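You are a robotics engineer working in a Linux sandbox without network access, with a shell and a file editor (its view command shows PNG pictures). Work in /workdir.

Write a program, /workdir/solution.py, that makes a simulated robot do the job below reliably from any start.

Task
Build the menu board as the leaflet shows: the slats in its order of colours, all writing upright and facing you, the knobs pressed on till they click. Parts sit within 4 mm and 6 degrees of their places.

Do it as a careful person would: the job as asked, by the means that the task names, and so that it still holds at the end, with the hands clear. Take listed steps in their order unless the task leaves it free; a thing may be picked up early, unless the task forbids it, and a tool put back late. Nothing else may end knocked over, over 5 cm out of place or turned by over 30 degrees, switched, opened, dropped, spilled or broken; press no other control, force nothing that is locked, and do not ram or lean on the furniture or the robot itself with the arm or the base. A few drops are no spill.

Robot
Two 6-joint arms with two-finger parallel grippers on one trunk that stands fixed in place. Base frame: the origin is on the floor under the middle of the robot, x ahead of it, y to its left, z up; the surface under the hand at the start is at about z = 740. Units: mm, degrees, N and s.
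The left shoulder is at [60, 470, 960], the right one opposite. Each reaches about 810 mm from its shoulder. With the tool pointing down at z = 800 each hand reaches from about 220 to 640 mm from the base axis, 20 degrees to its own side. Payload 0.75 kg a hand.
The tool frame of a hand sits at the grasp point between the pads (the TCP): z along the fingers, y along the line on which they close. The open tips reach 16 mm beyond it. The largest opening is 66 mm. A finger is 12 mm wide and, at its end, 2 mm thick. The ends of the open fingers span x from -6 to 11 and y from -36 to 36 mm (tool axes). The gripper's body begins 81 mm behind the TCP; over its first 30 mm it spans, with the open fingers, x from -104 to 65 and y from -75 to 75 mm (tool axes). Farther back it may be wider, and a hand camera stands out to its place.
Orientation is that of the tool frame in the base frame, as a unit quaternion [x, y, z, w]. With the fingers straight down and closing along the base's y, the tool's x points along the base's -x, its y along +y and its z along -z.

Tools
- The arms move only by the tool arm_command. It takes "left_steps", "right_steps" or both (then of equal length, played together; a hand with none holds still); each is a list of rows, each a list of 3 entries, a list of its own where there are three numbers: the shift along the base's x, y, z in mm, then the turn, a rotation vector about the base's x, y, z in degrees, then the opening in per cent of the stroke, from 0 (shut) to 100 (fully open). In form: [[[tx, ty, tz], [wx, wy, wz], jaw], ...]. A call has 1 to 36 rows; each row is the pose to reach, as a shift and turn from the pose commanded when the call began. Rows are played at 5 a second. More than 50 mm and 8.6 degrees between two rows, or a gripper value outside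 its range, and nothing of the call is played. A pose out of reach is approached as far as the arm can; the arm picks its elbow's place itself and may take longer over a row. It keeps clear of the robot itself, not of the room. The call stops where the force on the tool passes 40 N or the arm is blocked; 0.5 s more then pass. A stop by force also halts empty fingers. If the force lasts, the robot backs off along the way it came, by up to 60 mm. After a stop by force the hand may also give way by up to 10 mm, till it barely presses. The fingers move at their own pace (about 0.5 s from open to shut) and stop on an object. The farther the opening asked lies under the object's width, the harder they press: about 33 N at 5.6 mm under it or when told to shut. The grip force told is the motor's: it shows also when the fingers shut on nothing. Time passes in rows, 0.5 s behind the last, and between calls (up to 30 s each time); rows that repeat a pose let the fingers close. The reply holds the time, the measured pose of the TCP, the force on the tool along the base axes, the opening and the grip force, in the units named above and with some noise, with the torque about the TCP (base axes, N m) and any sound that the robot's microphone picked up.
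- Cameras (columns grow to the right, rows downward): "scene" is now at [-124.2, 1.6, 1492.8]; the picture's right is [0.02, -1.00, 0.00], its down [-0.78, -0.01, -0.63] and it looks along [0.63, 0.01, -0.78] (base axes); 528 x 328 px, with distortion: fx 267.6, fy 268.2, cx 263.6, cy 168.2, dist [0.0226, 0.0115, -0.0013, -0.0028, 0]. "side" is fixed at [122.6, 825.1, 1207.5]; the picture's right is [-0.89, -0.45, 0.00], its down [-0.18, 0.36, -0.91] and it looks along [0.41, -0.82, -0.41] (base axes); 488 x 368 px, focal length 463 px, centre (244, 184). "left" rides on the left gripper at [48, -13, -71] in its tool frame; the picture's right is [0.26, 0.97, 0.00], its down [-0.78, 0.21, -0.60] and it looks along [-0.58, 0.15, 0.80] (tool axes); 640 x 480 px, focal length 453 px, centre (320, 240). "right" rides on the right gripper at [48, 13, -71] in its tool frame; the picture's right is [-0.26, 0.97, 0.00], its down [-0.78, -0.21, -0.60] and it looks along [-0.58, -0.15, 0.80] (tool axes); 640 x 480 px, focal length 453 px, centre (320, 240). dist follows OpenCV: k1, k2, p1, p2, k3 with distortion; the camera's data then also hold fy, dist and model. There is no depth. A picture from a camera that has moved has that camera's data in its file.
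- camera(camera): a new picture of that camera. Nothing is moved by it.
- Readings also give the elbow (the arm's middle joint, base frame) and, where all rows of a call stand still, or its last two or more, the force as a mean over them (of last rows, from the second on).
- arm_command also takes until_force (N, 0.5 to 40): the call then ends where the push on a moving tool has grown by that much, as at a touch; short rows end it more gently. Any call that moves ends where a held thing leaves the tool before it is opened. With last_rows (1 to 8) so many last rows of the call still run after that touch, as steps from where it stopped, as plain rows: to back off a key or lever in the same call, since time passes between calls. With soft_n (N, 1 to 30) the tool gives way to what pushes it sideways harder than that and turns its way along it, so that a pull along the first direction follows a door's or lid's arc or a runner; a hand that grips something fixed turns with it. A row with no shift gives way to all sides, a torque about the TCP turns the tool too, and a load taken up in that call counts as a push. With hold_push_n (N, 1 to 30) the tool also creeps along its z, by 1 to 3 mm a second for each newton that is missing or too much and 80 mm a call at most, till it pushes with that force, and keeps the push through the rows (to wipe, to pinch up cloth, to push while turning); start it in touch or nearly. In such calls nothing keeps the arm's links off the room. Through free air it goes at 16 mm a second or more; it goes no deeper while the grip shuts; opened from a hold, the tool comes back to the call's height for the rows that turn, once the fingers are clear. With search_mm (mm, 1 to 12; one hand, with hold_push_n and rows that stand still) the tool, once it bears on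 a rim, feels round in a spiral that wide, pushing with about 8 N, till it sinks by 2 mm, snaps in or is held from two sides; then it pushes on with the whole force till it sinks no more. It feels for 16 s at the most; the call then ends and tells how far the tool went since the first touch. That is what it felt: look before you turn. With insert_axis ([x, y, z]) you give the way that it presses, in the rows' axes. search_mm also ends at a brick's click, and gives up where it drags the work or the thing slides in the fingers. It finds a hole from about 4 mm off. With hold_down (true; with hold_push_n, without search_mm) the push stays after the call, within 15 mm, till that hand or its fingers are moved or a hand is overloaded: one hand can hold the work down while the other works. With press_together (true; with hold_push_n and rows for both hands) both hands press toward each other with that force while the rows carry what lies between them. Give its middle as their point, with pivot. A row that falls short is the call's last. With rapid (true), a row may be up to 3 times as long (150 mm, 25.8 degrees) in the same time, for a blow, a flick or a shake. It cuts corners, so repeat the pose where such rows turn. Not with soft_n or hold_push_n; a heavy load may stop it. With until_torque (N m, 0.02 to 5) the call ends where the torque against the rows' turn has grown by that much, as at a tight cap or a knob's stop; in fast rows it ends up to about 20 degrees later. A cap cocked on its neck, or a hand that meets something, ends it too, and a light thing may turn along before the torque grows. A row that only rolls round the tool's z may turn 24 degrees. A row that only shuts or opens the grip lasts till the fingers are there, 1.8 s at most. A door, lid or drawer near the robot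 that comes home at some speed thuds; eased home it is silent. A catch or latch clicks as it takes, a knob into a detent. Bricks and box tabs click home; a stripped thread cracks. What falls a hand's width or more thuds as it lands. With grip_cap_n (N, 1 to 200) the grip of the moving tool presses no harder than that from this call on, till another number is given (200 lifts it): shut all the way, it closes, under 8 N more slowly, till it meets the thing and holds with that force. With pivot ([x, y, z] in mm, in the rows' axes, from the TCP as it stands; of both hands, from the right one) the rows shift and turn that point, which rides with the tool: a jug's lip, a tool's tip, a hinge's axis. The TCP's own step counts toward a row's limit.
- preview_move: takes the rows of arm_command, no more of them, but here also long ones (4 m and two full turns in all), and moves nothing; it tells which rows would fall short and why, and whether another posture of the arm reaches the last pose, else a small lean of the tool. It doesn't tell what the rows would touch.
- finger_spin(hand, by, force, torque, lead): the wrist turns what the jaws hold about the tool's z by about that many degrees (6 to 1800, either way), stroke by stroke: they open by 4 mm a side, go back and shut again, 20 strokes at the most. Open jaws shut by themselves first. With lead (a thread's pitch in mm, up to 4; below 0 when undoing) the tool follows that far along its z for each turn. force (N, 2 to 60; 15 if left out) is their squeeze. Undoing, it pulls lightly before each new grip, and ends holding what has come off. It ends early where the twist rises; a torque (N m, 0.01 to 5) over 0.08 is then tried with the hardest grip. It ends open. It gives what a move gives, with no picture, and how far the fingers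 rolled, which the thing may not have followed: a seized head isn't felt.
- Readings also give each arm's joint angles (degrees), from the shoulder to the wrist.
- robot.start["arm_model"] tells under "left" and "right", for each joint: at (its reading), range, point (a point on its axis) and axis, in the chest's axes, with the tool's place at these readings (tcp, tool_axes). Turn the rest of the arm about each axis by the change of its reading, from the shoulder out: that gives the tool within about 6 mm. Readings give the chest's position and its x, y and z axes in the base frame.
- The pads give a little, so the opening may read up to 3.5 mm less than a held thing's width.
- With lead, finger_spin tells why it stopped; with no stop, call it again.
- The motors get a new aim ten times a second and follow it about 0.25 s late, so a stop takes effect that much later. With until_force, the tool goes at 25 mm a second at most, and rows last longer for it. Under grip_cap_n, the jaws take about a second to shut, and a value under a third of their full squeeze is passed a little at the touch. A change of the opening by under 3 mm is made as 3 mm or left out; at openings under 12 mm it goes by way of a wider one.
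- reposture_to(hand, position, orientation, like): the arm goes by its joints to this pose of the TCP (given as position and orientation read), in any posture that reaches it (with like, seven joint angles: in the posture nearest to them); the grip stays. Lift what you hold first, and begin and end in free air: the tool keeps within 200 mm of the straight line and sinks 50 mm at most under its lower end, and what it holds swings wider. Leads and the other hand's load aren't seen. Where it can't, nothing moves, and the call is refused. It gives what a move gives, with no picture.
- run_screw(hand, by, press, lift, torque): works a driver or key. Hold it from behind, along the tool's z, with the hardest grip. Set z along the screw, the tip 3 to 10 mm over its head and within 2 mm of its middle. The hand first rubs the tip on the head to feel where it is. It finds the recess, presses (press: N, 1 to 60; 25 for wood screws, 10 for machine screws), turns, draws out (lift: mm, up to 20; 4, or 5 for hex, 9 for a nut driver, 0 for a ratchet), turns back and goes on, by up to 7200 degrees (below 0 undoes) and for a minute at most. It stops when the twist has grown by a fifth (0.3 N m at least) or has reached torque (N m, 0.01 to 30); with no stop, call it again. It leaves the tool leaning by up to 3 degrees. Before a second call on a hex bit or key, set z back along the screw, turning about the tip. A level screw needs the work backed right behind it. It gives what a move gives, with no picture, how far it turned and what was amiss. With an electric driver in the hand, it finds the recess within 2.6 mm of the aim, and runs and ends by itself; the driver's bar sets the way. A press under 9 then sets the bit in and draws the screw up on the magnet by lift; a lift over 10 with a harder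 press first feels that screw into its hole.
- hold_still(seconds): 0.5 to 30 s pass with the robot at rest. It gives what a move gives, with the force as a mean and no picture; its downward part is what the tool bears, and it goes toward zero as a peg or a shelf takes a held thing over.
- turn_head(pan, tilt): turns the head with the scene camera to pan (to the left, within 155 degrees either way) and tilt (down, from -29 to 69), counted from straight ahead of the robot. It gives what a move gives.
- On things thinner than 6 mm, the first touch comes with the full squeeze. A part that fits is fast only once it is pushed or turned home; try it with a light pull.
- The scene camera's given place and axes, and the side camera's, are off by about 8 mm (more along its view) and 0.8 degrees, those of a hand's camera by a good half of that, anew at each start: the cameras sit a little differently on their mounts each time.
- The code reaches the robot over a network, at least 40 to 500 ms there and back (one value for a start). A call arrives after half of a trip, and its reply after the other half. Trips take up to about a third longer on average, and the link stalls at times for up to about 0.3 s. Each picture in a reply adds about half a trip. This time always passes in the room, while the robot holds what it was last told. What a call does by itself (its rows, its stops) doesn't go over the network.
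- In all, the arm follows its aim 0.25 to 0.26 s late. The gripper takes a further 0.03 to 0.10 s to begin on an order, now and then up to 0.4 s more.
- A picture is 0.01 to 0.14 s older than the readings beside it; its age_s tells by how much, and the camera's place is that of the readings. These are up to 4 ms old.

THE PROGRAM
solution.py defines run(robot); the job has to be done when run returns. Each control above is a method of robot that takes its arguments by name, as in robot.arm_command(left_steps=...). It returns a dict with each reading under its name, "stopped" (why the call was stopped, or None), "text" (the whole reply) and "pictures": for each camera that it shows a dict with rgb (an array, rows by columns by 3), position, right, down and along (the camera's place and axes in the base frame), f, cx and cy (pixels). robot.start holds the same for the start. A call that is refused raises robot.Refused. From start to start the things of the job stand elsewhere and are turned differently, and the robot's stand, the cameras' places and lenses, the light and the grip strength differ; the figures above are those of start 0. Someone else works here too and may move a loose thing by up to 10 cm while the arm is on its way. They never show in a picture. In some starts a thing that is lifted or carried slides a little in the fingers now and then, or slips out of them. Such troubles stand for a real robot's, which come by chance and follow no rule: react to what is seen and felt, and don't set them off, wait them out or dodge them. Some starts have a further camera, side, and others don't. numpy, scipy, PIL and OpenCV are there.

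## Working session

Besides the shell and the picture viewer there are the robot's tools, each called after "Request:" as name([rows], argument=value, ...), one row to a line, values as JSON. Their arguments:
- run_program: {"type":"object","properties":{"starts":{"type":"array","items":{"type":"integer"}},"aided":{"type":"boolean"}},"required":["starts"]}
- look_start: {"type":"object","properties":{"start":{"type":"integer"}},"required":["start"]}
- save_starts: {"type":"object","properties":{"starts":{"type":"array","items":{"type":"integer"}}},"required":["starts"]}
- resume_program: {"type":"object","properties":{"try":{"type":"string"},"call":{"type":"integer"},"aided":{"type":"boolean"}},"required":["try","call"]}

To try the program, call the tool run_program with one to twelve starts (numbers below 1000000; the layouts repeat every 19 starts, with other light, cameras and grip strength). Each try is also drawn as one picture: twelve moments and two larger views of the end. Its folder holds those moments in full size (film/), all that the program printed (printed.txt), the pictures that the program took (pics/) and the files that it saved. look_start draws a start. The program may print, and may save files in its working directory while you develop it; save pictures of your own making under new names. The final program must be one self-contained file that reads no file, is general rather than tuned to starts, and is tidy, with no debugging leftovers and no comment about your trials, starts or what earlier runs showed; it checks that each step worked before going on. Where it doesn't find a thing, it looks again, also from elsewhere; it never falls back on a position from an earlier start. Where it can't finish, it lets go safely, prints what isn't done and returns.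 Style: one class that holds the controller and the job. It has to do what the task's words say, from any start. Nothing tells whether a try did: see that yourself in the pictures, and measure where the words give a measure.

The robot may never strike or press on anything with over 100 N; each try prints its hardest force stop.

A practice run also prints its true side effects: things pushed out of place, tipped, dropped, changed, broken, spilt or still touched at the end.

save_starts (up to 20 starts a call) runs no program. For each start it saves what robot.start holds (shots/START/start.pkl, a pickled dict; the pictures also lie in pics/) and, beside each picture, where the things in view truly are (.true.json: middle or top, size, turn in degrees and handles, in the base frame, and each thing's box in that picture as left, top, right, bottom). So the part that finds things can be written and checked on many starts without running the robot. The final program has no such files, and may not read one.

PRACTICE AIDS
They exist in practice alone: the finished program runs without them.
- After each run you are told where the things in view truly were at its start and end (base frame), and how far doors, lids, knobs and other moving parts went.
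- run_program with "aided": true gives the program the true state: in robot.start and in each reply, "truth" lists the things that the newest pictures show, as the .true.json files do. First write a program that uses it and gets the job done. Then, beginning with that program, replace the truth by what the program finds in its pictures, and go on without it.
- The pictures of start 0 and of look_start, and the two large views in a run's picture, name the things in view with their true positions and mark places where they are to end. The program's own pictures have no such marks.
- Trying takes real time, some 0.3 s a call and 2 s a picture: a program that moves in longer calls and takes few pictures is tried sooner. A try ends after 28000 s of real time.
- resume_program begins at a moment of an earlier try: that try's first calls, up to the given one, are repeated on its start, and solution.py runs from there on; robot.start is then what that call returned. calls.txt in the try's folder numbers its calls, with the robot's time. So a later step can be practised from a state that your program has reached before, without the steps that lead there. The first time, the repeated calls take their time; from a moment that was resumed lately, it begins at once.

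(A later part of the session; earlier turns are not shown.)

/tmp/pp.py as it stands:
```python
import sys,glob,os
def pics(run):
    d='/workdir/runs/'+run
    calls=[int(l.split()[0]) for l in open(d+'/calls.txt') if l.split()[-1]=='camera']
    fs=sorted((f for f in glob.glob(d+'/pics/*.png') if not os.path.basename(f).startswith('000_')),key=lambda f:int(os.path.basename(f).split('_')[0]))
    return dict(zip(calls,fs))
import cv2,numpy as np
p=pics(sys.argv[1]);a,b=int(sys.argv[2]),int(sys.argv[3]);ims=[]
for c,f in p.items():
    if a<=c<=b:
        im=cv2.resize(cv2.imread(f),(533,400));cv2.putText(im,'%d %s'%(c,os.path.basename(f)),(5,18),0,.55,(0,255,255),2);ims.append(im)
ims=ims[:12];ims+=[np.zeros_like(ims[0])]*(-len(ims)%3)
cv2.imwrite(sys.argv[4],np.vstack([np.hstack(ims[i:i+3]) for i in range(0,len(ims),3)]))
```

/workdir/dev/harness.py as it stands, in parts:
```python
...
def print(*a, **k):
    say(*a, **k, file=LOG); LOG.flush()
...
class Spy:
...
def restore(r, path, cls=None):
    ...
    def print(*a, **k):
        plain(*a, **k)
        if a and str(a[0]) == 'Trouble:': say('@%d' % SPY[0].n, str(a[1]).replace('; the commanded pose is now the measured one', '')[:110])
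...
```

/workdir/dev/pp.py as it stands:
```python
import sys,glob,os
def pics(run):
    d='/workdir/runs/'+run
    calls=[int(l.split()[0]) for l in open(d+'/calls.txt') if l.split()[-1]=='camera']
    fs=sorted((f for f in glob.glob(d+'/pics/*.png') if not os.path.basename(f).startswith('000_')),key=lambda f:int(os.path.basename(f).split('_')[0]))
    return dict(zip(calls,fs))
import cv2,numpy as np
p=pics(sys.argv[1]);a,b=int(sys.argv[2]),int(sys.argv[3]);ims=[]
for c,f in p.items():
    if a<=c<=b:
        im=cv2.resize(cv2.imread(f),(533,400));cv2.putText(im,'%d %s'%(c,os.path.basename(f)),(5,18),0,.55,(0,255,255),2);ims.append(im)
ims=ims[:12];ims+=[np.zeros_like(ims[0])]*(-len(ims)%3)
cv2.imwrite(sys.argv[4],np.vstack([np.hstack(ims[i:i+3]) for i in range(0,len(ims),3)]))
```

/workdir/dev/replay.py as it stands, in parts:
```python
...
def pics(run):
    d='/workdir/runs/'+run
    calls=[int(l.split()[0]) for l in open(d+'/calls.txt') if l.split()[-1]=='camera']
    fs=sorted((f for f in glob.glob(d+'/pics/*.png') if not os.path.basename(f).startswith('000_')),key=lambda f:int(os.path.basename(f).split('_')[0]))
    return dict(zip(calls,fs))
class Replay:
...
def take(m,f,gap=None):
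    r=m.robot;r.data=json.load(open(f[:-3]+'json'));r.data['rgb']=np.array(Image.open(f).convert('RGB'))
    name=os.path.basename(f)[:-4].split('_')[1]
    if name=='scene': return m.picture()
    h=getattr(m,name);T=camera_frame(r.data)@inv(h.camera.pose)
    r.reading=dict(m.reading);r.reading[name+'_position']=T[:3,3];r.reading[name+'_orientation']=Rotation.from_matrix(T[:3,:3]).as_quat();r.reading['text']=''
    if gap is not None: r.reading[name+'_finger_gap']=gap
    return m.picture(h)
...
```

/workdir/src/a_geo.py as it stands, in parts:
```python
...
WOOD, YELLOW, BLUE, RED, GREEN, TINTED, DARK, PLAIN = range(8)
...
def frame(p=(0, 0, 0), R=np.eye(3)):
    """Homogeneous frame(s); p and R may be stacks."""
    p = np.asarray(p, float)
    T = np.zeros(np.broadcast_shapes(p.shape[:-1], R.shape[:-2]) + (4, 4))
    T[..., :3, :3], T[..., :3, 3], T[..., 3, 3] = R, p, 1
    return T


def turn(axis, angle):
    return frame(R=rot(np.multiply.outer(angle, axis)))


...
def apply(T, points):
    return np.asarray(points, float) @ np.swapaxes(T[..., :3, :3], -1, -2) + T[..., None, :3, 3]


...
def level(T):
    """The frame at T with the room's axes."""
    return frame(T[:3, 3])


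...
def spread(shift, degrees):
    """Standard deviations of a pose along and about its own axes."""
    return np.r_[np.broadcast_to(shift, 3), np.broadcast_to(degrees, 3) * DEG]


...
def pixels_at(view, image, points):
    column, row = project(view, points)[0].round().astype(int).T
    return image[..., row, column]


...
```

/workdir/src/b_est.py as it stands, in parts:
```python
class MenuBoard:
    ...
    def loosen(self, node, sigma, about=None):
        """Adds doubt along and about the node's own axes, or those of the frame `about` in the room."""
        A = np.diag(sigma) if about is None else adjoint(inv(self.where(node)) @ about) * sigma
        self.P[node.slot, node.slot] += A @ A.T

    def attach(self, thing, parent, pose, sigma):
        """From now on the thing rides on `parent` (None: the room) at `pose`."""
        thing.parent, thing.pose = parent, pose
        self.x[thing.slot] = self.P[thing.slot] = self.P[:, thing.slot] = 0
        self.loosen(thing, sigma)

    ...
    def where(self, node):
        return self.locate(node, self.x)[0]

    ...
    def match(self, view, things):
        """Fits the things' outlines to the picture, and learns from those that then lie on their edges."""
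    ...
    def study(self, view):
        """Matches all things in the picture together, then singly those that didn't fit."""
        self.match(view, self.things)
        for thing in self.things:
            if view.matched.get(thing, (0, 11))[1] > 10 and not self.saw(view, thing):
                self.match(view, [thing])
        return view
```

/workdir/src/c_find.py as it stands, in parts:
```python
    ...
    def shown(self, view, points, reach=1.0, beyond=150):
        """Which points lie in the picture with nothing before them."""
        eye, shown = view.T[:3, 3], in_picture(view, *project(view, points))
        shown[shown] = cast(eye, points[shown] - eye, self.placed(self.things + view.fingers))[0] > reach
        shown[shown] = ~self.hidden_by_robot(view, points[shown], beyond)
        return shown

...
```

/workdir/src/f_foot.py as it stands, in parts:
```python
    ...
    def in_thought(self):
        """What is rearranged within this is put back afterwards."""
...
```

```bash
cd /workdir; grep -v "inch\|    look" runs/043_start64/log.txt | cut -c1-220 | sed -n '/RECOVER call 1298/,$p' | grep -v "^  way" | head -70; python3 - <<'E'
import cv2,numpy as np,glob
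fs=[f for f in sorted(glob.glob('runs/043_start64/v0*')) if 210<=int(f[-8:-4])<=250][:9]
ims=[]
for f in fs:
    im=cv2.resize(cv2.imread(f),(640,480));cv2.putText(im,f[-9:],(5,18),0,.6,(0,255,255),2);ims.append(im)
ims+=[np.zeros_like(ims[0])]*(-len(ims)%3)
cv2.imwrite('/tmp/a.png',np.vstack([np.hstack(ims[i:i+3]) for i in range(0,len(ims),3)]))
E
```

```text
RECOVER call 1298
   GONE price rack 16.0 66.0
GUESS price rack [0.31 0.23 0.21 0.17] [544. -86.] -66
GUESS price rack [0.1 0.1 0.1 0.1] [332. 216.] -98
GUESS price rack [0.63 0.26 0.25 0.23] [546. -84.] -65
ASIDE post call 1310 t 2382 left cost 37 low 0 grip [-0.  -9.6 30.1] yaw 90.0 tilt 130.0
   UNSEEN 1314 post
   est [499.2  42.1 751.9] yaw -4.6 tilt 90.0 true [497.  28. 752.] yaw -4 tilt 90 | foot [380.1  20.3 755.4] yaw -90.7 tilt 0.1 true [381.  22. 755.] yaw -90 tilt 0
   GONE price rack 13.0 66.0
GUESS price rack [0.31 0.22 0.18 0.17] [546. -84.] -67
GUESS price rack [0.69 0.28 0.27 0.17] [546. -84.] -67
FIT post call 1326 t 2426 left cost 38 low 0 grip [-0.  -8.7 31.7] yaw 90.0 tilt 140.0
   UNSEEN 1341 post
   UNSEEN 1344 post
   feel 1361 True steps 8 [0. 0.] [-1.    2.54 -3.84] [1.3, -2.6, 5.5]
   feel 1383 True steps 7 [0.3  0.78] [-0.96  0.38 -4.37] [0.7, -0.9, 3.6]
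   [1390 arm_command] heard: thud
   est [381.6 144.2 843.6] yaw -90.7 tilt 0.1 true [380. 149. 841.] yaw -91 tilt 178 | foot [380.1  20.3 755.4] yaw -90.7 tilt 0.1 true [381.  22. 755.] yaw -90 tilt 0
   GONE price rack 16.0 66.0
GUESS price rack [0.3  0.22 0.17 0.17] [544. -86.] -68
GUESS price rack [0.63 0.2  0.19 0.16] [544. -84.] -65
FIT post call 1399 t 2582 left cost 38 low 0 grip [ 0.  10.2 28.4] yaw -90.0 tilt 120.0
   feel 1434 True steps 8 [0. 0.] [-0.04 -0.69 -3.72] [0.5, -2.2, 0.6]
   est [379.5 -24.9 843.3] yaw 89.3 tilt 0.1 true [379. -20. 858.] yaw -90 tilt 2 | foot [380.1  20.3 755.4] yaw -90.7 tilt 0.1 true [381.  22. 755.] yaw -90 tilt 0
   GONE price rack 8.0 46.0
GUESS price rack [0.2  0.17 0.14 0.13] [556. -84.] -50
GUESS price rack [0.67 0.27 0.24 0.2 ] [546. -84.] -65
RAKE call 1449 right [ 12.   -20.78  -4.47] [595.6 -53.8 787.9] yaw -150.0 tilt 150.0 from [596.7 -53.2 756.5] yaw -160.5 tilt 89.9
   GONE price rack 9.0 74.0
GUESS price rack [0.34 0.22 0.19 0.16] [552. -96.] -70
FALLEN post [612.5 -61.2 756.5] yaw -164.6 tilt 89.8 0.18 [0.21]
FALLEN post [608.  -65.3 756.6] yaw -161.9 tilt 92.4 0.2 [0.22 0.24]
ADOPT call 1468 post [608.  -65.3 752. ] yaw -161.9 tilt 90.0 up [-0. -1.  0.] on None true [600. -44. 757.] yaw -165 tilt 90
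GUESS price rack [0.67 0.24 0.22 0.19] [552. -94.] -68
RAKE call 1471 right [  41.41 -154.55   -0.01] [602.8 -62.9 783.5] yaw -150.0 tilt 150.0 from [604.  -62.2 752. ] yaw -165.5 tilt 90.0
   GONE price rack 0.0 78.0
GUESS price rack [0.35 0.3  0.29 0.26] [ 584. -210.] -100
FALLEN post [ 641.7 -202.   765. ] yaw -8.5 tilt 93.9 0.19 [0.21]
FALLEN post [ 644.  -203.7  761.3] yaw 165.4 tilt 83.7 0.21 [0.23 0.23]
ADOPT call 1490 post [ 644.  -203.7  761.3] yaw 165.4 tilt 83.7 up [-0.03 -0.99  0.11] on None true [ 648. -184.  757.] yaw 166 tilt 90
GUESS price rack [0.67 0.25 0.24 0.18] [ 584. -202.] -96
RAKE call 1497 right [-33.13 123.64  -9.6 ] [ 639.7 -204.2  793.1] yaw -150.0 tilt 150.0 from [ 640.9 -203.6  761.6] yaw 165.7 tilt 87.6
   GONE price rack 19.0 66.0
GUESS price rack [0.3  0.22 0.18 0.17] [ 588. -204.] -92
FALLEN post [ 643.2 -203.1  757.9] yaw 168.9 tilt 90.3 0.2 [0.25]
FALLEN post [ 644.5 -198.7  759.2] yaw -8.7 tilt 91.2 0.19 [0.21 0.21]
ADOPT call 1516 post [ 644.5 -198.7  759.2] yaw -8.7 tilt 91.2 up [ 0.91 -0.42 -0.02] on None true [ 647. -177.  757.] yaw 167 tilt 90
GUESS price rack [0.34 0.15 0.13 0.1 ] [ 584. -202.] -98
GUESS price rack [0.6  0.2  0.18 0.18] [ 584. -202.] -97
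RAKE call 1525 right [ 22.78  85.   -10.16] [ 635.7 -187.2  786.7] yaw -150.0 tilt 140.0 from [ 639.7 -184.9  762.2] yaw -16.5 tilt 89.0
FALLEN post [ 671.8 -114.1  755.8] yaw 164.5 tilt 92.6 0.21 [0.23]
FALLEN post [ 670.8 -113.   757.2] yaw -109.8 tilt 90.9 0.22 [0.24 0.21]
ADOPT call 1545 post [ 670.8 -113.   752. ] yaw 72.1 tilt 90.0 up [-1. -0.  0.] on None true [674. -98. 753.] yaw 165 tilt 91
Trouble: no way to fit the post
RECOVER call 1548
   GONE price rack 19.0 71.0
GUESS price rack [0.35 0.21 0.2  0.18] [ 582. -202.] -94
GUESS price rack [0.74 0.27 0.23 0.2 ] [ 584. -198.] -96
   GONE price rack 17.0 69.0
GUESS price rack [0.36 0.21 0.2  0.19] [ 582. -202.] -93
GUESS price rack [0.52 0.25 0.18 0.18] [ 582. -198.] -94
GUESS price rack [0.81 0.29 0.24 0.2 ] [ 584. -202.] -96
Trouble: no way to fit the post
RECOVER call 1562
   GONE price rack 18.0 70.0
GUESS price rack [0.35 0.22 0.19 0.18] [ 584. -204.] -98
GUESS price rack [0.66 0.25 0.21 0.21] [ 584. -198.] -95
   GONE price rack 18.0 71.0
GUESS price rack [0.35 0.22 0.21 0.19] [ 582. -202.] -95
GUESS price rack [0.69 0.27 0.25 0.25] [ 584. -200.] -96
```

View /tmp/a.png

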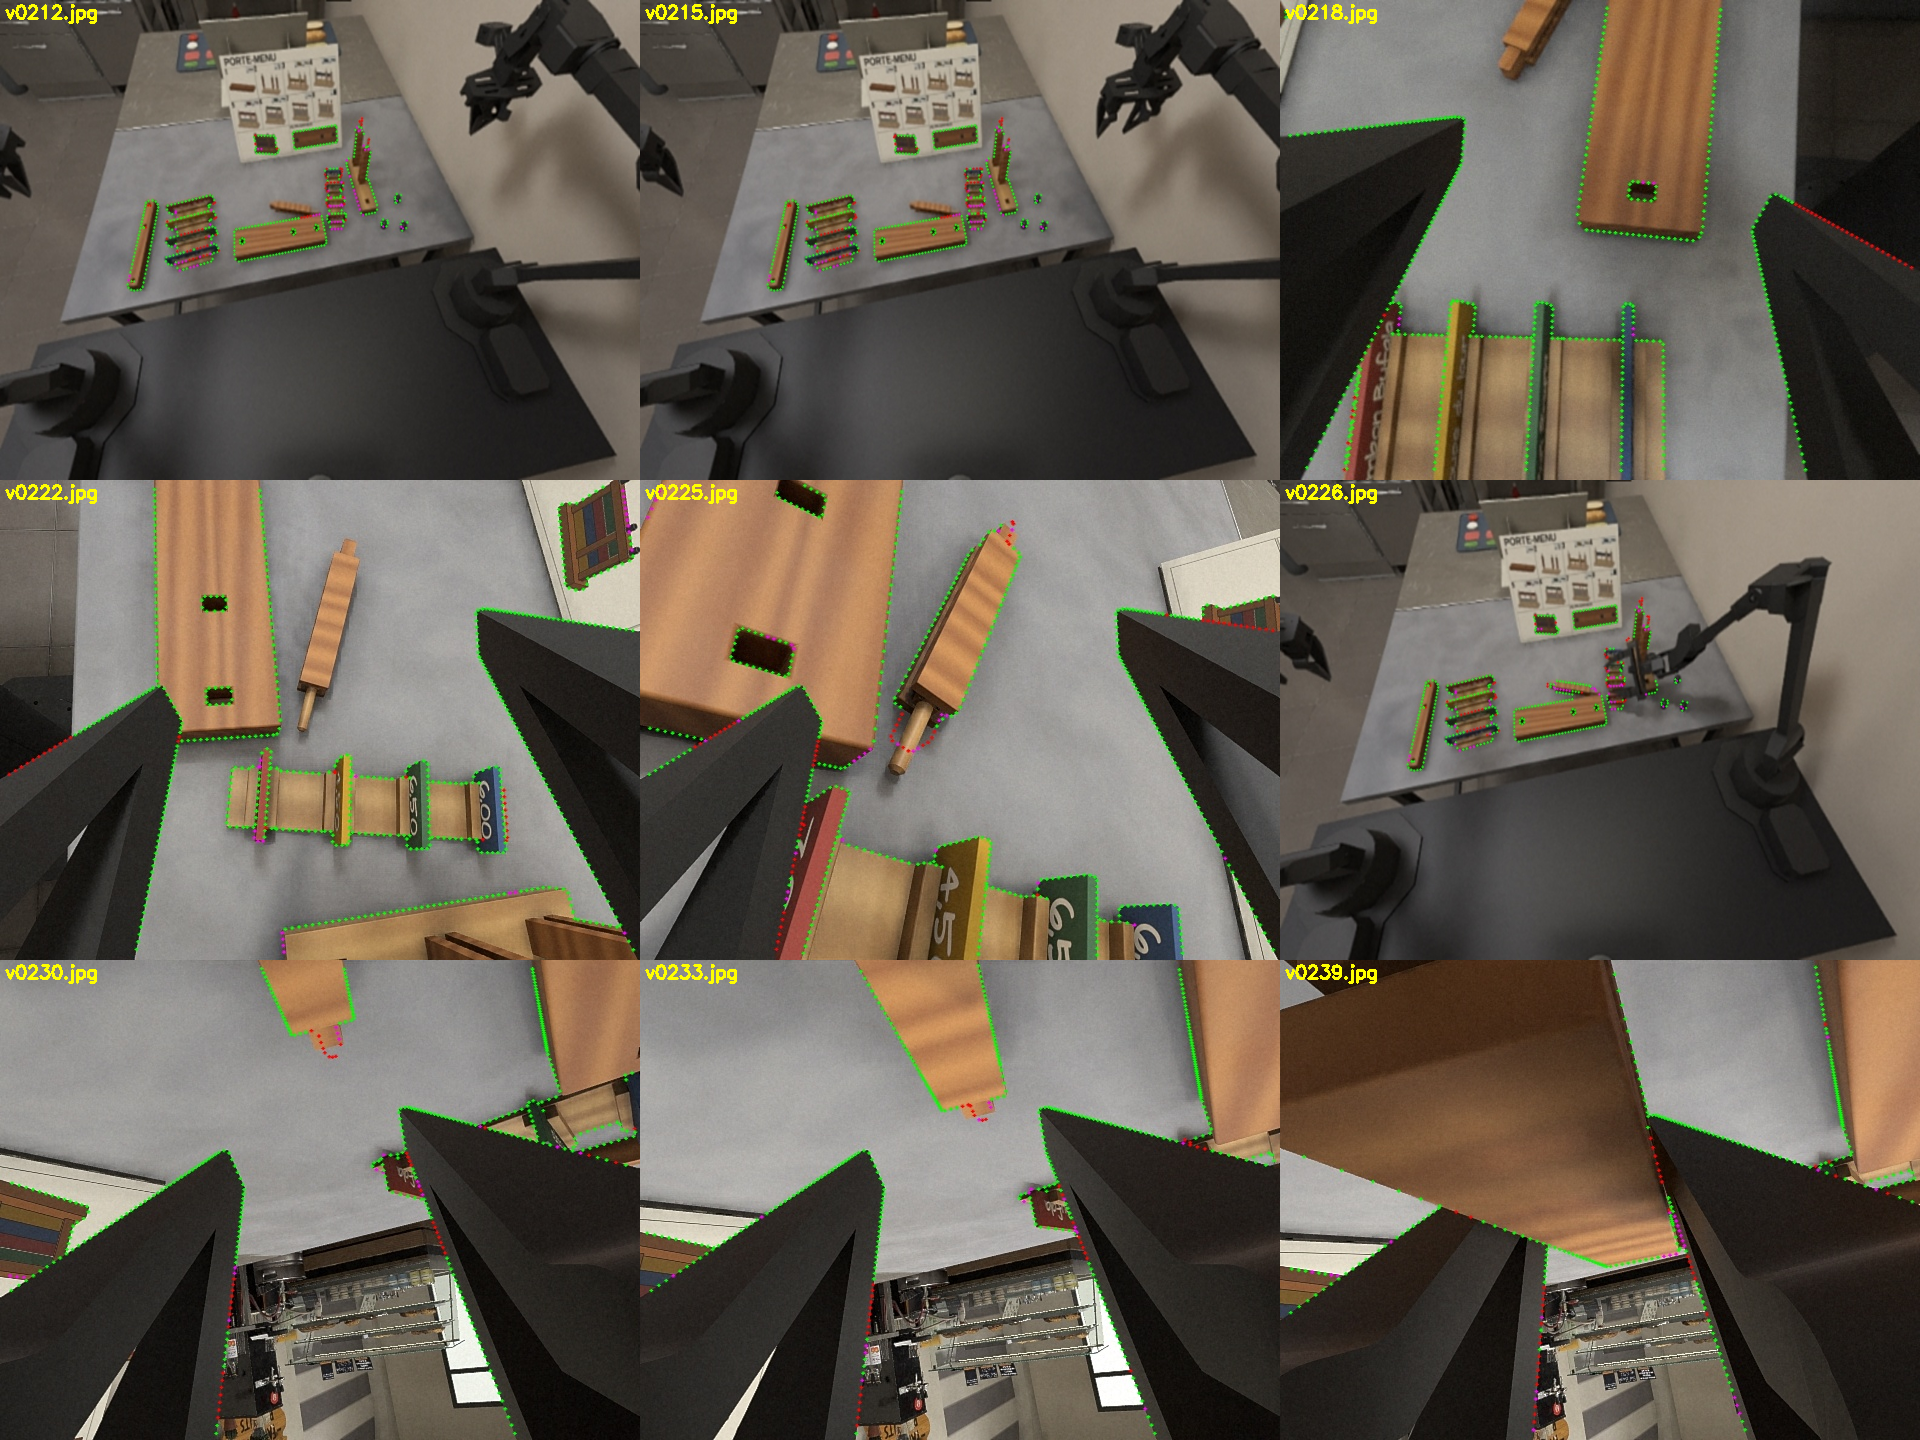

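```bash
cd /workdir; grep -iH "slip\|left the\|no longer\|lost" runs/0[0-4]*/printed.txt runs/0[0-4]*/log.txt 2>/dev/null | grep -v "04[123]_" | cut -c1-190 | head -40; echo; grep -H "SLID" runs/03*/log.txt runs/040*/log.txt | cut -c1-130; cat dev/replay.py
```

```text
runs/027_start0/printed.txt:FAILED the left arm was stopped: stopped in row 5 (left hand): the held thing left the tool; the commanded pose is now the measured one at call 572 fitted 11
runs/027_start17/printed.txt:FAILED the left arm was stopped: stopped in row 5 (left hand): the held thing left the tool; the commanded pose is now the measured one at call 60 fitted 0
runs/028_start0/printed.txt:@572 the left arm was stopped: stopped in row 5 (left hand): the held thing left the tool
runs/032_start34/printed.txt:@153 the right arm was stopped: stopped in row 5 (right hand): the held thing left the tool
runs/032_start34/printed.txt:@174 the right arm was stopped: stopped in row 5 (right hand): the held thing left the tool
runs/039_start64/printed.txt:Trouble: the left arm was stopped: stopped in row 5 (left hand): the held thing left the tool; the commanded pose is now the measured one
runs/039_start64/printed.txt:Trouble: the left arm was stopped: stopped in row 5 (left hand): the held thing left the tool; the commanded pose is now the measured one
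runs/039_start66/printed.txt:Trouble: the left arm was stopped: stopped in row 15 (left hand): the held thing left the tool; the commanded pose is now the measured one
runs/027_start0/log.txt:   [572 arm_command] stopped in row 5 (left hand): the held thing left the tool; the commanded pose is now the measured one
runs/027_start0/log.txt:FAILED the left arm was stopped: stopped in row 5 (left hand): the held thing left the tool; the commanded pose is now the measured one
runs/027_start17/log.txt:   [60 arm_command] stopped in row 5 (left hand): the held thing left the tool; the commanded pose is now the measured one
runs/027_start17/log.txt:FAILED the left arm was stopped: stopped in row 5 (left hand): the held thing left the tool; the commanded pose is now the measured one
runs/028_start0/log.txt:   [572 arm_command] stopped in row 5 (left hand): the held thing left the tool; the commanded pose is now the measured one
runs/028_start0/log.txt:Trouble: the left arm was stopped: stopped in row 5 (left hand): the held thing left the tool; the commanded pose is now the measured one
runs/032_start34/log.txt:   [153 arm_command] stopped in row 5 (right hand): the held thing left the tool; the commanded pose is now the measured one
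runs/032_start34/log.txt:Trouble: the right arm was stopped: stopped in row 5 (right hand): the held thing left the tool; the commanded pose is now the measured one
runs/032_start34/log.txt:   [174 arm_command] stopped in row 5 (right hand): the held thing left the tool; the commanded pose is now the measured one
runs/032_start34/log.txt:Trouble: the right arm was stopped: stopped in row 5 (right hand): the held thing left the tool; the commanded pose is now the measured one

runs/032_start34/log.txt:   SLID 198 rail [ 1.42  0.56 -2.08] [ 0.68  0.28 -1.5 ] gap 27.3
runs/032_start34/log.txt:   SLID 724 rail [-0.3   0.03  3.21] [-0.02  0.1   0.11] gap 27.3
runs/032_start39/log.txt:   SLID 308 dish [-0.32 -0.08  0.79] [-0.05 -2.2  -0.21] gap 5.0
runs/032_start41/log.txt:   SLID 232 post [-1.04  0.04 25.15] [-0.07 -0.25  0.19] gap 23.0
runs/032_start41/log.txt:   SLID 279 dish [-0.13 -0.07  1.13] [-0.12 -2.22 -0.1 ] gap 4.8
runs/032_start41/log.txt:   SLID 423 dish [-0.38 -0.24  1.86] [-0.13 -0.45  0.01] gap 4.8
runs/035_start46/log.txt:   SLID 119 post [0.18 0.05 2.2 ] [0.04 0.25 0.11] gap 22.7
runs/035_start46/log.txt:   SLID 479 rail [ 2.66  0.38 -1.65] [-0.89 -1.31  0.86] gap 27.5
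runs/035_start50/log.txt:   SLID 172 post [ 1.    0.08 -1.2 ] [ 0.   -0.11 -0.39] gap 22.9
runs/035_start50/log.txt:   SLID 175 post [-1.55  0.1   1.71] [ 0.15 -0.06 -0.2 ] gap 22.9
runs/035_start51/log.txt:   SLID 535 rail [ 0.45  0.07 -0.56] [ 0.02 -9.97  0.01] gap 27.6
runs/036_start52/log.txt:   SLID 81 post [-16.06   0.1   11.02] [ 0.04  1.42 -0.07] gap 22.8
runs/036_start52/log.txt:   SLID 170 post [ 1.55  0.05 -0.46] [-0.26  0.42 -0.01] gap 22.8
runs/036_start52/log.txt:   SLID 389 price [ 1.9  -0.04 -0.63] [-0.16  0.05  0.06] gap 4.8
runs/036_start53/log.txt:   SLID 321 knob [-0.03  0.09  1.67] [-0.29 -0.61 -0.01] gap 21.1
runs/036_start53/log.txt:   SLID 1494 knob [-1.7  -0.02 -0.35] [0.03 0.39 0.02] gap 21.1
runs/036_start58/log.txt:   SLID 157 post [-1.07  0.01  1.1 ] [-0.08  0.51 -0.02] gap 22.9
runs/036_start58/log.txt:   SLID 189 post [ 1.31 -0.04 -0.92] [-0.31  0.37  0.11] gap 22.9
runs/036_start58/log.txt:   SLID 603 rail [-0.27  0.1  -0.27] [-0.06 -4.45  0.16] gap 27.4
runs/036_start59/log.txt:   SLID 113 rail [-0.01 -0.03  1.93] [ 0.01  0.19 -0.02] gap 27.4
runs/036_start59/log.txt:   SLID 240 post [-1.18  0.33  6.69] [-0.03  1.11  0.29] gap 22.9
runs/036_start59/log.txt:   SLID 427 price [-1.07  0.12  1.52] [ 0.14 -0.46  0.07] gap 4.8
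runs/036_start60/log.txt:   SLID 172 post [-8.8  -0.06 23.31] [0.47 0.18 0.26] gap 22.9
runs/036_start60/log.txt:   SLID 392 dish [-0.35 -0.06  1.61] [-0.2  -0.94 -0.02] gap 4.8
runs/040_start64/log.txt:   SLID 198 post [-5.17  0.19 14.15] [-0.23  1.18  0.1 ] gap 22.8
runs/040_start64/log.txt:   SLID 491 price [-0.17  0.22  2.06] [ 0.19 -0.37  0.02] gap 4.8
runs/040_start66/log.txt:   SLID 168 post [-0.66 -0.15 -1.38] [-0.21 -0.36 -0.26] gap 22.8
runs/040_start66/log.txt:   SLID 202 post [ 1.16 -0.09 -1.14] [-0.38  0.2  -0.  ] gap 22.8
runs/040_start66/log.txt:   SLID 240 post [ 0.34 -0.19 -1.47] [-0.41 -0.19 -0.07] gap 22.9
exec(open('/workdir/dev/t15.py').read())
import glob,re
from PIL import Image
def pics(run):
    d='/workdir/runs/'+run
    calls=[int(l.split()[0]) for l in open(d+'/calls.txt') if l.split()[-1]=='camera']
    fs=sorted((f for f in glob.glob(d+'/pics/*.png') if not os.path.basename(f).startswith('000_')),key=lambda f:int(os.path.basename(f).split('_')[0]))
    return dict(zip(calls,fs))
class Replay:
    n=0;truth=[]
    class Refused(Exception): pass
    def hold_still(s,seconds): return s.reading
    def camera(s,camera): return {'pictures':{camera:s.data}}
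def take(m,f,gap=None):
    r=m.robot;r.data=json.load(open(f[:-3]+'json'));r.data['rgb']=np.array(Image.open(f).convert('RGB'))
    name=os.path.basename(f)[:-4].split('_')[1]
    if name=='scene': return m.picture()
    h=getattr(m,name);T=camera_frame(r.data)@inv(h.camera.pose)
    r.reading=dict(m.reading);r.reading[name+'_position']=T[:3,3];r.reading[name+'_orientation']=Rotation.from_matrix(T[:3,:3]).as_quat();r.reading['text']=''
    if gap is not None: r.reading[name+'_finger_gap']=gap
    return m.picture(h)
def steps_of(run):
    d='/workdir/runs/'+run;cks=sorted(int(f[-8:-4]) for f in glob.glob(d+'/ck_[0-9][0-9][0-9][0-9].pkl'))
    for l in open(d+'/log.txt'):
        g=re.match(r'(FIT|ASIDE|DRAG) (\w+) call (\d+)',l)
        if g and int(g[3])-1 in cks: yield g[1],g[2],int(g[3])
def ends_stat(m,v,t):
    e=m.expected_edges(v,[t],m.x)
    if len(e.owner)<3: return np.zeros(6,int)
    px,mo=m.predict(v,[t],e,m.x);off=edge_offsets(v,e,px,np.full(len(px),3.));hit=np.abs(off)<0.3+2*np.hypot(0.4,0.15*v.f[0]/e.depth);out=[hit.sum(),len(hit)]
    for a in (0,1):
        d=mo[:,:,t.slot.start+a];k=np.abs((d*e.normal).sum(1))>0.6*np.linalg.norm(d,axis=1);out+=[(hit&k).sum(),k.sum()]
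    return np.array(out)
```

```bash
cd /workdir/dev; cat > t51.py <<'E'
exec(open('replay.py').read())
run='043_start64';P=pics(run)
FL=np.array([frame(-8.6*Z)@turn(X,a)@turn(Z,b)@frame(8.6*Z) for a in (0,np.pi) for b in (0,np.pi/2)])
def groove(m,v,T):
    out=[]
    for k in range(4):
        F=T@turn(Z,k*np.pi/2);pts=apply(F,[(12.1,y,z) for y in range(-9,10) for z in range(-60,45,5)])
        away=v.T[:3,3]-F[:3,3];c=away@F[:3,0]/np.linalg.norm(away)
        sh=m.shown(v,pts,0.995).reshape(19,-1).all(0)
        if c>0.3 and sh.sum()>5:
            pr=pixels_at(v,v.maps[DARK],pts.reshape(19,-1,3)[:,sh].reshape(-1,3)).reshape(19,-1).mean(1);out.append('%s c%.1f %.2f'%('xy'[k%2],c,pr.std()))
    return out
for ck,a in ((225,215),(248,240),(302,268),(366,308),(446,372),(469,460),(511,490),(578,518),(1448,1440),(1496,1476),(1547,1530)):
    f=glob.glob('/workdir/runs/%s/ck_%04d*.pkl'%(run,ck))
    if not f: print('no',ck);continue
    for c,p in P.items():
        if a<=c<=ck and 'scene' not in p:
            m=restore(Replay(),f[0].split('runs/')[1]);v=take(m,p,66);m.study(v)
            for k,post in enumerate(m.posts):
                if post.fallen and post.parent is None and v.matched.get(post,(0,0))[1]>50:
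                    T=m.where(post);res=[];gs=[]
                    for F in FL:
                        with m.in_thought():
                            m.attach(post,None,T@F,spread(0,0));m.loosen(post,spread((4,4,.1),(.05,.05,2)),level(T));m.match(v,[post]);g,n,_=v.matched[post];res.append('%3d/%3d=%.2f'%(g,n,g/n));gs.append((g/n,groove(m,v,m.where(post))if F is FL[0] or 1 else 0))
                    i=max((0,2),key=lambda i:gs[i][0])
                    print(ck,c,k,T[:2,3].round(),'up',T[2,:3].round(),*res,gs[i][1],flush=True)
E
ls ../runs/043_start64/ck_* | xargs -n1 basename | tr '\n' ' '; timeout 500 python3 t51.py
```

```text
ck_0191.pkl ck_0208r.pkl ck_0225.pkl ck_0248.pkl ck_0265r.pkl ck_0302.pkl ck_0311.pkl ck_0375.pkl ck_0469.pkl ck_0486r.pkl ck_0511.pkl ck_0520.pkl ck_0823r.pkl ck_0835.pkl ck_1064r.pkl ck_1077.pkl ck_1298r.pkl ck_1310.pkl ck_1320.pkl ck_1391.pkl ck_1393.pkl ck_1442.pkl ck_1444.pkl ck_1457.pkl ck_1479.pkl ck_1505.pkl ck_1533.pkl ck_1548r.pkl ck_1555.pkl ck_1562r.pkl ck_1571.pkl ck_1578r.pkl ck_1585.pkl ck_1586r.pkl ck_1594.pkl ck_1598r.pkl ck_1605.pkl ck_1612r.pkl ck_1620.pkl ck_1625r.pkl ck_1633.pkl ck_end.pkl 302 271 2 [ 604. -260.] up [-0.  1.  0.]  29/ 92=0.32  37/ 77=0.48  30/ 75=0.40  33/ 71=0.46 ['y c1.0 0.08']
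302 274 2 [ 604. -260.] up [-0.  1.  0.]  43/ 88=0.49  39/ 87=0.45  38/ 96=0.40  44/ 94=0.47 ['y c0.8 0.06']
302 280 2 [ 604. -260.] up [-0.  1.  0.]  60/ 89=0.67  56/ 89=0.63  60/ 84=0.71  62/ 82=0.76 []
302 283 2 [ 604. -260.] up [-0.  1.  0.]  44/129=0.34  27/121=0.22  53/128=0.41  29/106=0.27 []
302 296 2 [ 604. -260.] up [-0.  1.  0.]   0/ 65=0.00   0/ 67=0.00   0/ 57=0.00   0/ 54=0.00 ['y c1.0 0.17']
302 299 2 [ 604. -260.] up [-0.  1.  0.]   1/ 71=0.01   1/ 71=0.01   1/ 63=0.02   1/ 63=0.02 ['y c1.0 0.10']
302 302 2 [ 604. -260.] up [-0.  1.  0.]   0/ 87=0.00   0/ 86=0.00   0/ 86=0.00   0/ 59=0.00 ['y c0.9 0.03']
no 366
no 446
469 460 0 [499.  44.] up [ 0. -1.  0.]   6/112=0.05   6/109=0.06   2/107=0.02   2/110=0.02 ['x c0.6 0.21', 'y c0.7 0.17']
469 469 0 [499.  44.] up [ 0. -1.  0.]   1/106=0.01   1/103=0.01   1/103=0.01   0/103=0.00 ['y c0.8 0.14', 'x c0.5 0.19']
511 495 0 [499.  44.] up [-0. -1.  0.]   2/102=0.02   0/103=0.00   1/101=0.01   1/101=0.01 ['x c0.5 0.18', 'y c0.8 0.28']
511 502 0 [499.  44.] up [-0. -1.  0.]   1/111=0.01   1/107=0.01   1/107=0.01   1/107=0.01 ['y c0.8 0.16', 'x c0.5 0.15']
511 508 0 [499.  44.] up [-0. -1.  0.]   5/111=0.05   5/109=0.05   2/106=0.02   2/109=0.02 ['x c0.6 0.20', 'y c0.7 0.17']
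no 578
no 1448
no 1496
no 1547
```

```bash
cd /workdir/runs/043_start64; grep -c camera calls.txt; ls pics/*.png | wc -l; ls pics/*.png | sort -t/ -k2 -n | head -8; awk '$1>=188 && $1<=226' calls.txt | tr '\n' ';'; ls v0* | head -12; ls pics | sed -n 100,104p
```

```text
455
402
pics/226_right.png
pics/227_scene.png
pics/231_right.png
pics/234_right.png
pics/241_right.png
pics/248_scene.png
pics/251_scene.png
pics/254_left.png
188 436.5 s arm_command;189 438.5 s arm_command;190 439.9 s hold_still;191 440.1 s camera;192 440.6 s camera;193 447.8 s arm_command;194 453.2 s arm_command;195 454.5 s hold_still;196 454.8 s camera;197 456.8 s arm_command;198 458.1 s hold_still;199 458.4 s camera;200 460.6 s arm_command;201 461.8 s arm_command;202 463.6 s arm_command;203 465.5 s arm_command;204 466.8 s hold_still;205 467.1 s camera;206 471.4 s arm_command;207 473.7 s arm_command;208 475.5 s arm_command;209 476.6 s reposture_to;210 477.6 s reposture_to;211 482.5 s arm_command;212 482.8 s camera;213 485.4 s arm_command;214 487.4 s arm_command;215 487.7 s camera;216 494.2 s arm_command;217 495.5 s hold_still;218 495.8 s camera;219 501.4 s arm_command;220 506.2 s arm_command;221 507.5 s hold_still;222 507.8 s camera;223 512.1 s arm_command;224 513.5 s hold_still;225 513.8 s camera;226 514.5 s camera;v0192.jpg
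v0196.jpg
v0199.jpg
v0205.jpg
v0212.jpg
v0215.jpg
v0218.jpg
v0222.jpg
v0225.jpg
v0226.jpg
v0230.jpg
v0233.jpg
1180_right.png
1183_left.json
1183_left.png
1185_right.json
1185_right.png
```

```bash
cd /workdir/runs/043_start64; ls pics/*.png | xargs -n1 basename | sort -n | head -30 | tr '\n' ' '; echo; ls pics/*.png | xargs -n1 basename | sort -n | tail -3| tr '\n' ' '; awk '$1>191 && $4=="camera"{print $1}' calls.txt | head -30 | tr '\n' ' '; awk '$1>191 && $4=="camera"{print $1}' calls.txt | wc -l; cat pics/231_right.json | head -c 700
```

```text
226_right.png 227_scene.png 231_right.png 234_right.png 241_right.png 248_scene.png 251_scene.png 254_left.png 258_right.png 262_right.png 263_scene.png 267_right.png 270_right.png 276_right.png 280_right.png 286_right.png 287_scene.png 291_right.png 294_right.png 300_right.png 310_scene.png 313_scene.png 316_right.png 319_right.png 322_right.png 326_right.png 329_right.png 333_scene.png 336_right.png 339_right.png 
1693_right.png 1696_right.png 1698_scene.png 192 196 199 205 212 215 218 222 225 226 230 233 239 242 248 249 253 256 262 271 274 277 280 283 286 289 293 296 299 302 401
{"position": [454.0, -316.5, 1033.1], "right": [0.9684, -0.1871, -0.1652], "down": [-0.1914, -0.9815, -0.0103], "along": [-0.1602, 0.0416, -0.9862], "f": 453.2, "cx": 320.0, "cy": 240.0, "age_s": 0.067}
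```

```bash
cd /workdir/dev; sed -i 's/return dict(zip(calls,fs))/return dict(zip(calls[-len(fs):],fs))/' replay.py pp.py; sed -i 's/^for ck,a in .*/for ck,a in ((225,215),(248,240),(302,268),(375,318),(469,380),(511,490),(823,522),(1457,1440),(1505,1480),(1555,1535)):/' t51.py; sed -i "s/if a<=c<=ck and/if a<=c<=min(ck,a+(64 if ck in (469,) else 50)) and/" t51.py; timeout 550 python3 t51.py
```

```text
225 222 0 [479. -28.] up [ 0. -1.  0.]  52/ 70=0.74  49/ 70=0.70  73/ 73=1.00  63/ 71=0.89 ['y c0.9 0.00']
225 225 0 [479. -28.] up [ 0. -1.  0.]  68/ 92=0.74  62/ 95=0.65 102/102=1.00  87/ 99=0.88 ['y c0.7 0.00']
248 242 0 [500.  45.] up [ 0. -1. -0.]  41/ 97=0.42  38/ 99=0.38  37/ 95=0.39  38/ 94=0.40 ['y c0.6 0.15']
248 248 0 [500.  45.] up [ 0. -1. -0.] 102/110=0.93  94/106=0.89 110/113=0.97  98/105=0.93 ['y c0.5 0.01']
302 277 2 [ 604. -260.] up [-0.  1.  0.]  77/ 79=0.97  67/ 77=0.87  54/ 78=0.69  52/ 80=0.65 ['y c1.0 0.01']
302 280 2 [ 604. -260.] up [-0.  1.  0.]  58/ 70=0.83  49/ 64=0.77  37/ 73=0.51  38/ 62=0.61 ['y c0.9 0.01']
302 283 2 [ 604. -260.] up [ 0.  1. -0.]  83/ 93=0.89  70/ 93=0.75  48/ 90=0.53  48/ 93=0.52 ['y c1.0 0.01']
302 286 2 [ 604. -260.] up [-0.  1. -0.]  67/ 67=1.00  62/ 67=0.93  43/ 84=0.51  40/ 79=0.51 ['x c0.5 0.17', 'y c0.8 0.01']
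302 289 2 [ 604. -260.] up [-0.  1.  0.]  73/ 74=0.99  53/ 67=0.79  47/ 79=0.59  41/ 84=0.49 ['y c0.8 0.01']
302 302 2 [ 604. -260.] up [-0.  1.  0.]  68/ 74=0.92  51/ 75=0.68  49/ 84=0.58  43/ 84=0.51 ['y c0.7 0.01']
375 322 0 [500.  44.] up [ 0. -1.  0.]  39/ 59=0.66  29/ 47=0.62  56/ 61=0.92  40/ 50=0.80 ['y c0.6 0.00']
511 502 1 [ 551. -197.] up [1. 0. 0.]  43/ 68=0.63  46/ 72=0.64  60/ 73=0.82  66/ 71=0.93 ['x c1.0 0.00']
511 505 1 [ 553. -198.] up [1. 0. 0.]  46/ 87=0.53  45/ 85=0.53  73/ 92=0.79  73/ 88=0.83 ['x c0.7 0.00', 'y c0.7 0.54']
511 508 1 [ 551. -198.] up [ 1. -0. -0.]  33/ 56=0.59  34/ 57=0.60  55/ 68=0.81  62/ 70=0.89 ['x c0.7 0.00', 'y c0.6 0.52']
511 511 1 [ 552. -198.] up [1. 0. 0.]  42/ 70=0.60  42/ 69=0.61  70/ 78=0.90  72/ 79=0.91 ['x c0.8 0.03', 'y c0.5 0.16']
823 528 1 [597. -52.] up [-0. -1.  0.]  39/ 66=0.59  38/ 66=0.58  57/ 65=0.88  50/ 65=0.77 ['y c0.9 0.00']
823 531 1 [597. -52.] up [-0. -1.  0.]  44/ 72=0.61  42/ 72=0.58  70/ 71=0.99  54/ 69=0.78 ['y c0.9 0.00']
823 535 1 [597. -52.] up [-0. -1.  0.]  32/111=0.29  35/ 89=0.39  63/103=0.61  48/ 86=0.56 ['y c0.9 0.01']
823 538 1 [597. -52.] up [-0. -1.  0.]  41/ 86=0.48  42/ 84=0.50  74/ 85=0.87  73/ 88=0.83 ['x c0.5 0.63', 'y c0.8 0.02']
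823 541 1 [597. -52.] up [-0. -1.  0.]  45/ 99=0.45  46/ 99=0.46  86/104=0.83  77/102=0.75 ['x c0.6 0.57', 'y c0.7 0.01']
823 549 1 [597. -52.] up [-0. -1.  0.]  27/ 54=0.50  28/ 54=0.52  51/ 53=0.96  47/ 53=0.89 ['x c0.5 0.27', 'y c0.8 0.00']
823 552 1 [597. -52.] up [-0. -1.  0.]  40/ 70=0.57  35/ 66=0.53  62/ 63=0.98  52/ 62=0.84 ['y c0.9 0.00']
823 555 1 [597. -52.] up [-0. -1.  0.]  38/ 83=0.46  40/ 79=0.51  57/ 78=0.73  60/ 79=0.76 ['y c0.9 0.00']
823 559 1 [597. -52.] up [-0. -1.  0.]  51/ 91=0.56  51/ 89=0.57  72/ 82=0.88  60/ 81=0.74 ['y c0.9 0.01']
823 562 1 [597. -52.] up [-0. -1.  0.]  45/ 89=0.51  45/ 91=0.49  82/ 93=0.88  75/ 92=0.82 ['x c0.6 0.63', 'y c0.8 0.03']
823 569 1 [597. -52.] up [-0. -1.  0.]  35/ 65=0.54  32/ 63=0.51  48/ 64=0.75  47/ 64=0.73 ['x c0.4 0.07', 'y c0.9 0.00']
823 572 1 [597. -52.] up [-0. -1.  0.]  29/ 64=0.45  26/ 64=0.41  50/ 61=0.82  49/ 60=0.82 ['x c0.6 0.36', 'y c0.7 0.01']
1555 1541 1 [ 674. -106.] up [-1. -0. -0.]  64/ 73=0.88  70/ 74=0.95  54/ 72=0.75  57/ 73=0.78 ['y c0.4 0.09', 'x c0.8 0.00']
1555 1545 1 [ 673. -106.] up [-1. -0. -0.]  68/ 76=0.89  72/100=0.72  58/ 71=0.82  62/102=0.61 ['x c0.9 0.00']
1555 1548 1 [ 674. -106.] up [-1.  0. -0.]  64/ 77=0.83  73/ 76=0.96  58/ 77=0.75  63/ 80=0.79 ['x c0.6 0.00']
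1555 1555 1 [ 674. -105.] up [-1.  0. -0.]  54/ 66=0.82  57/ 66=0.86  47/ 61=0.77  45/ 63=0.71 ['y c0.6 0.42', 'x c0.5 0.00']
```

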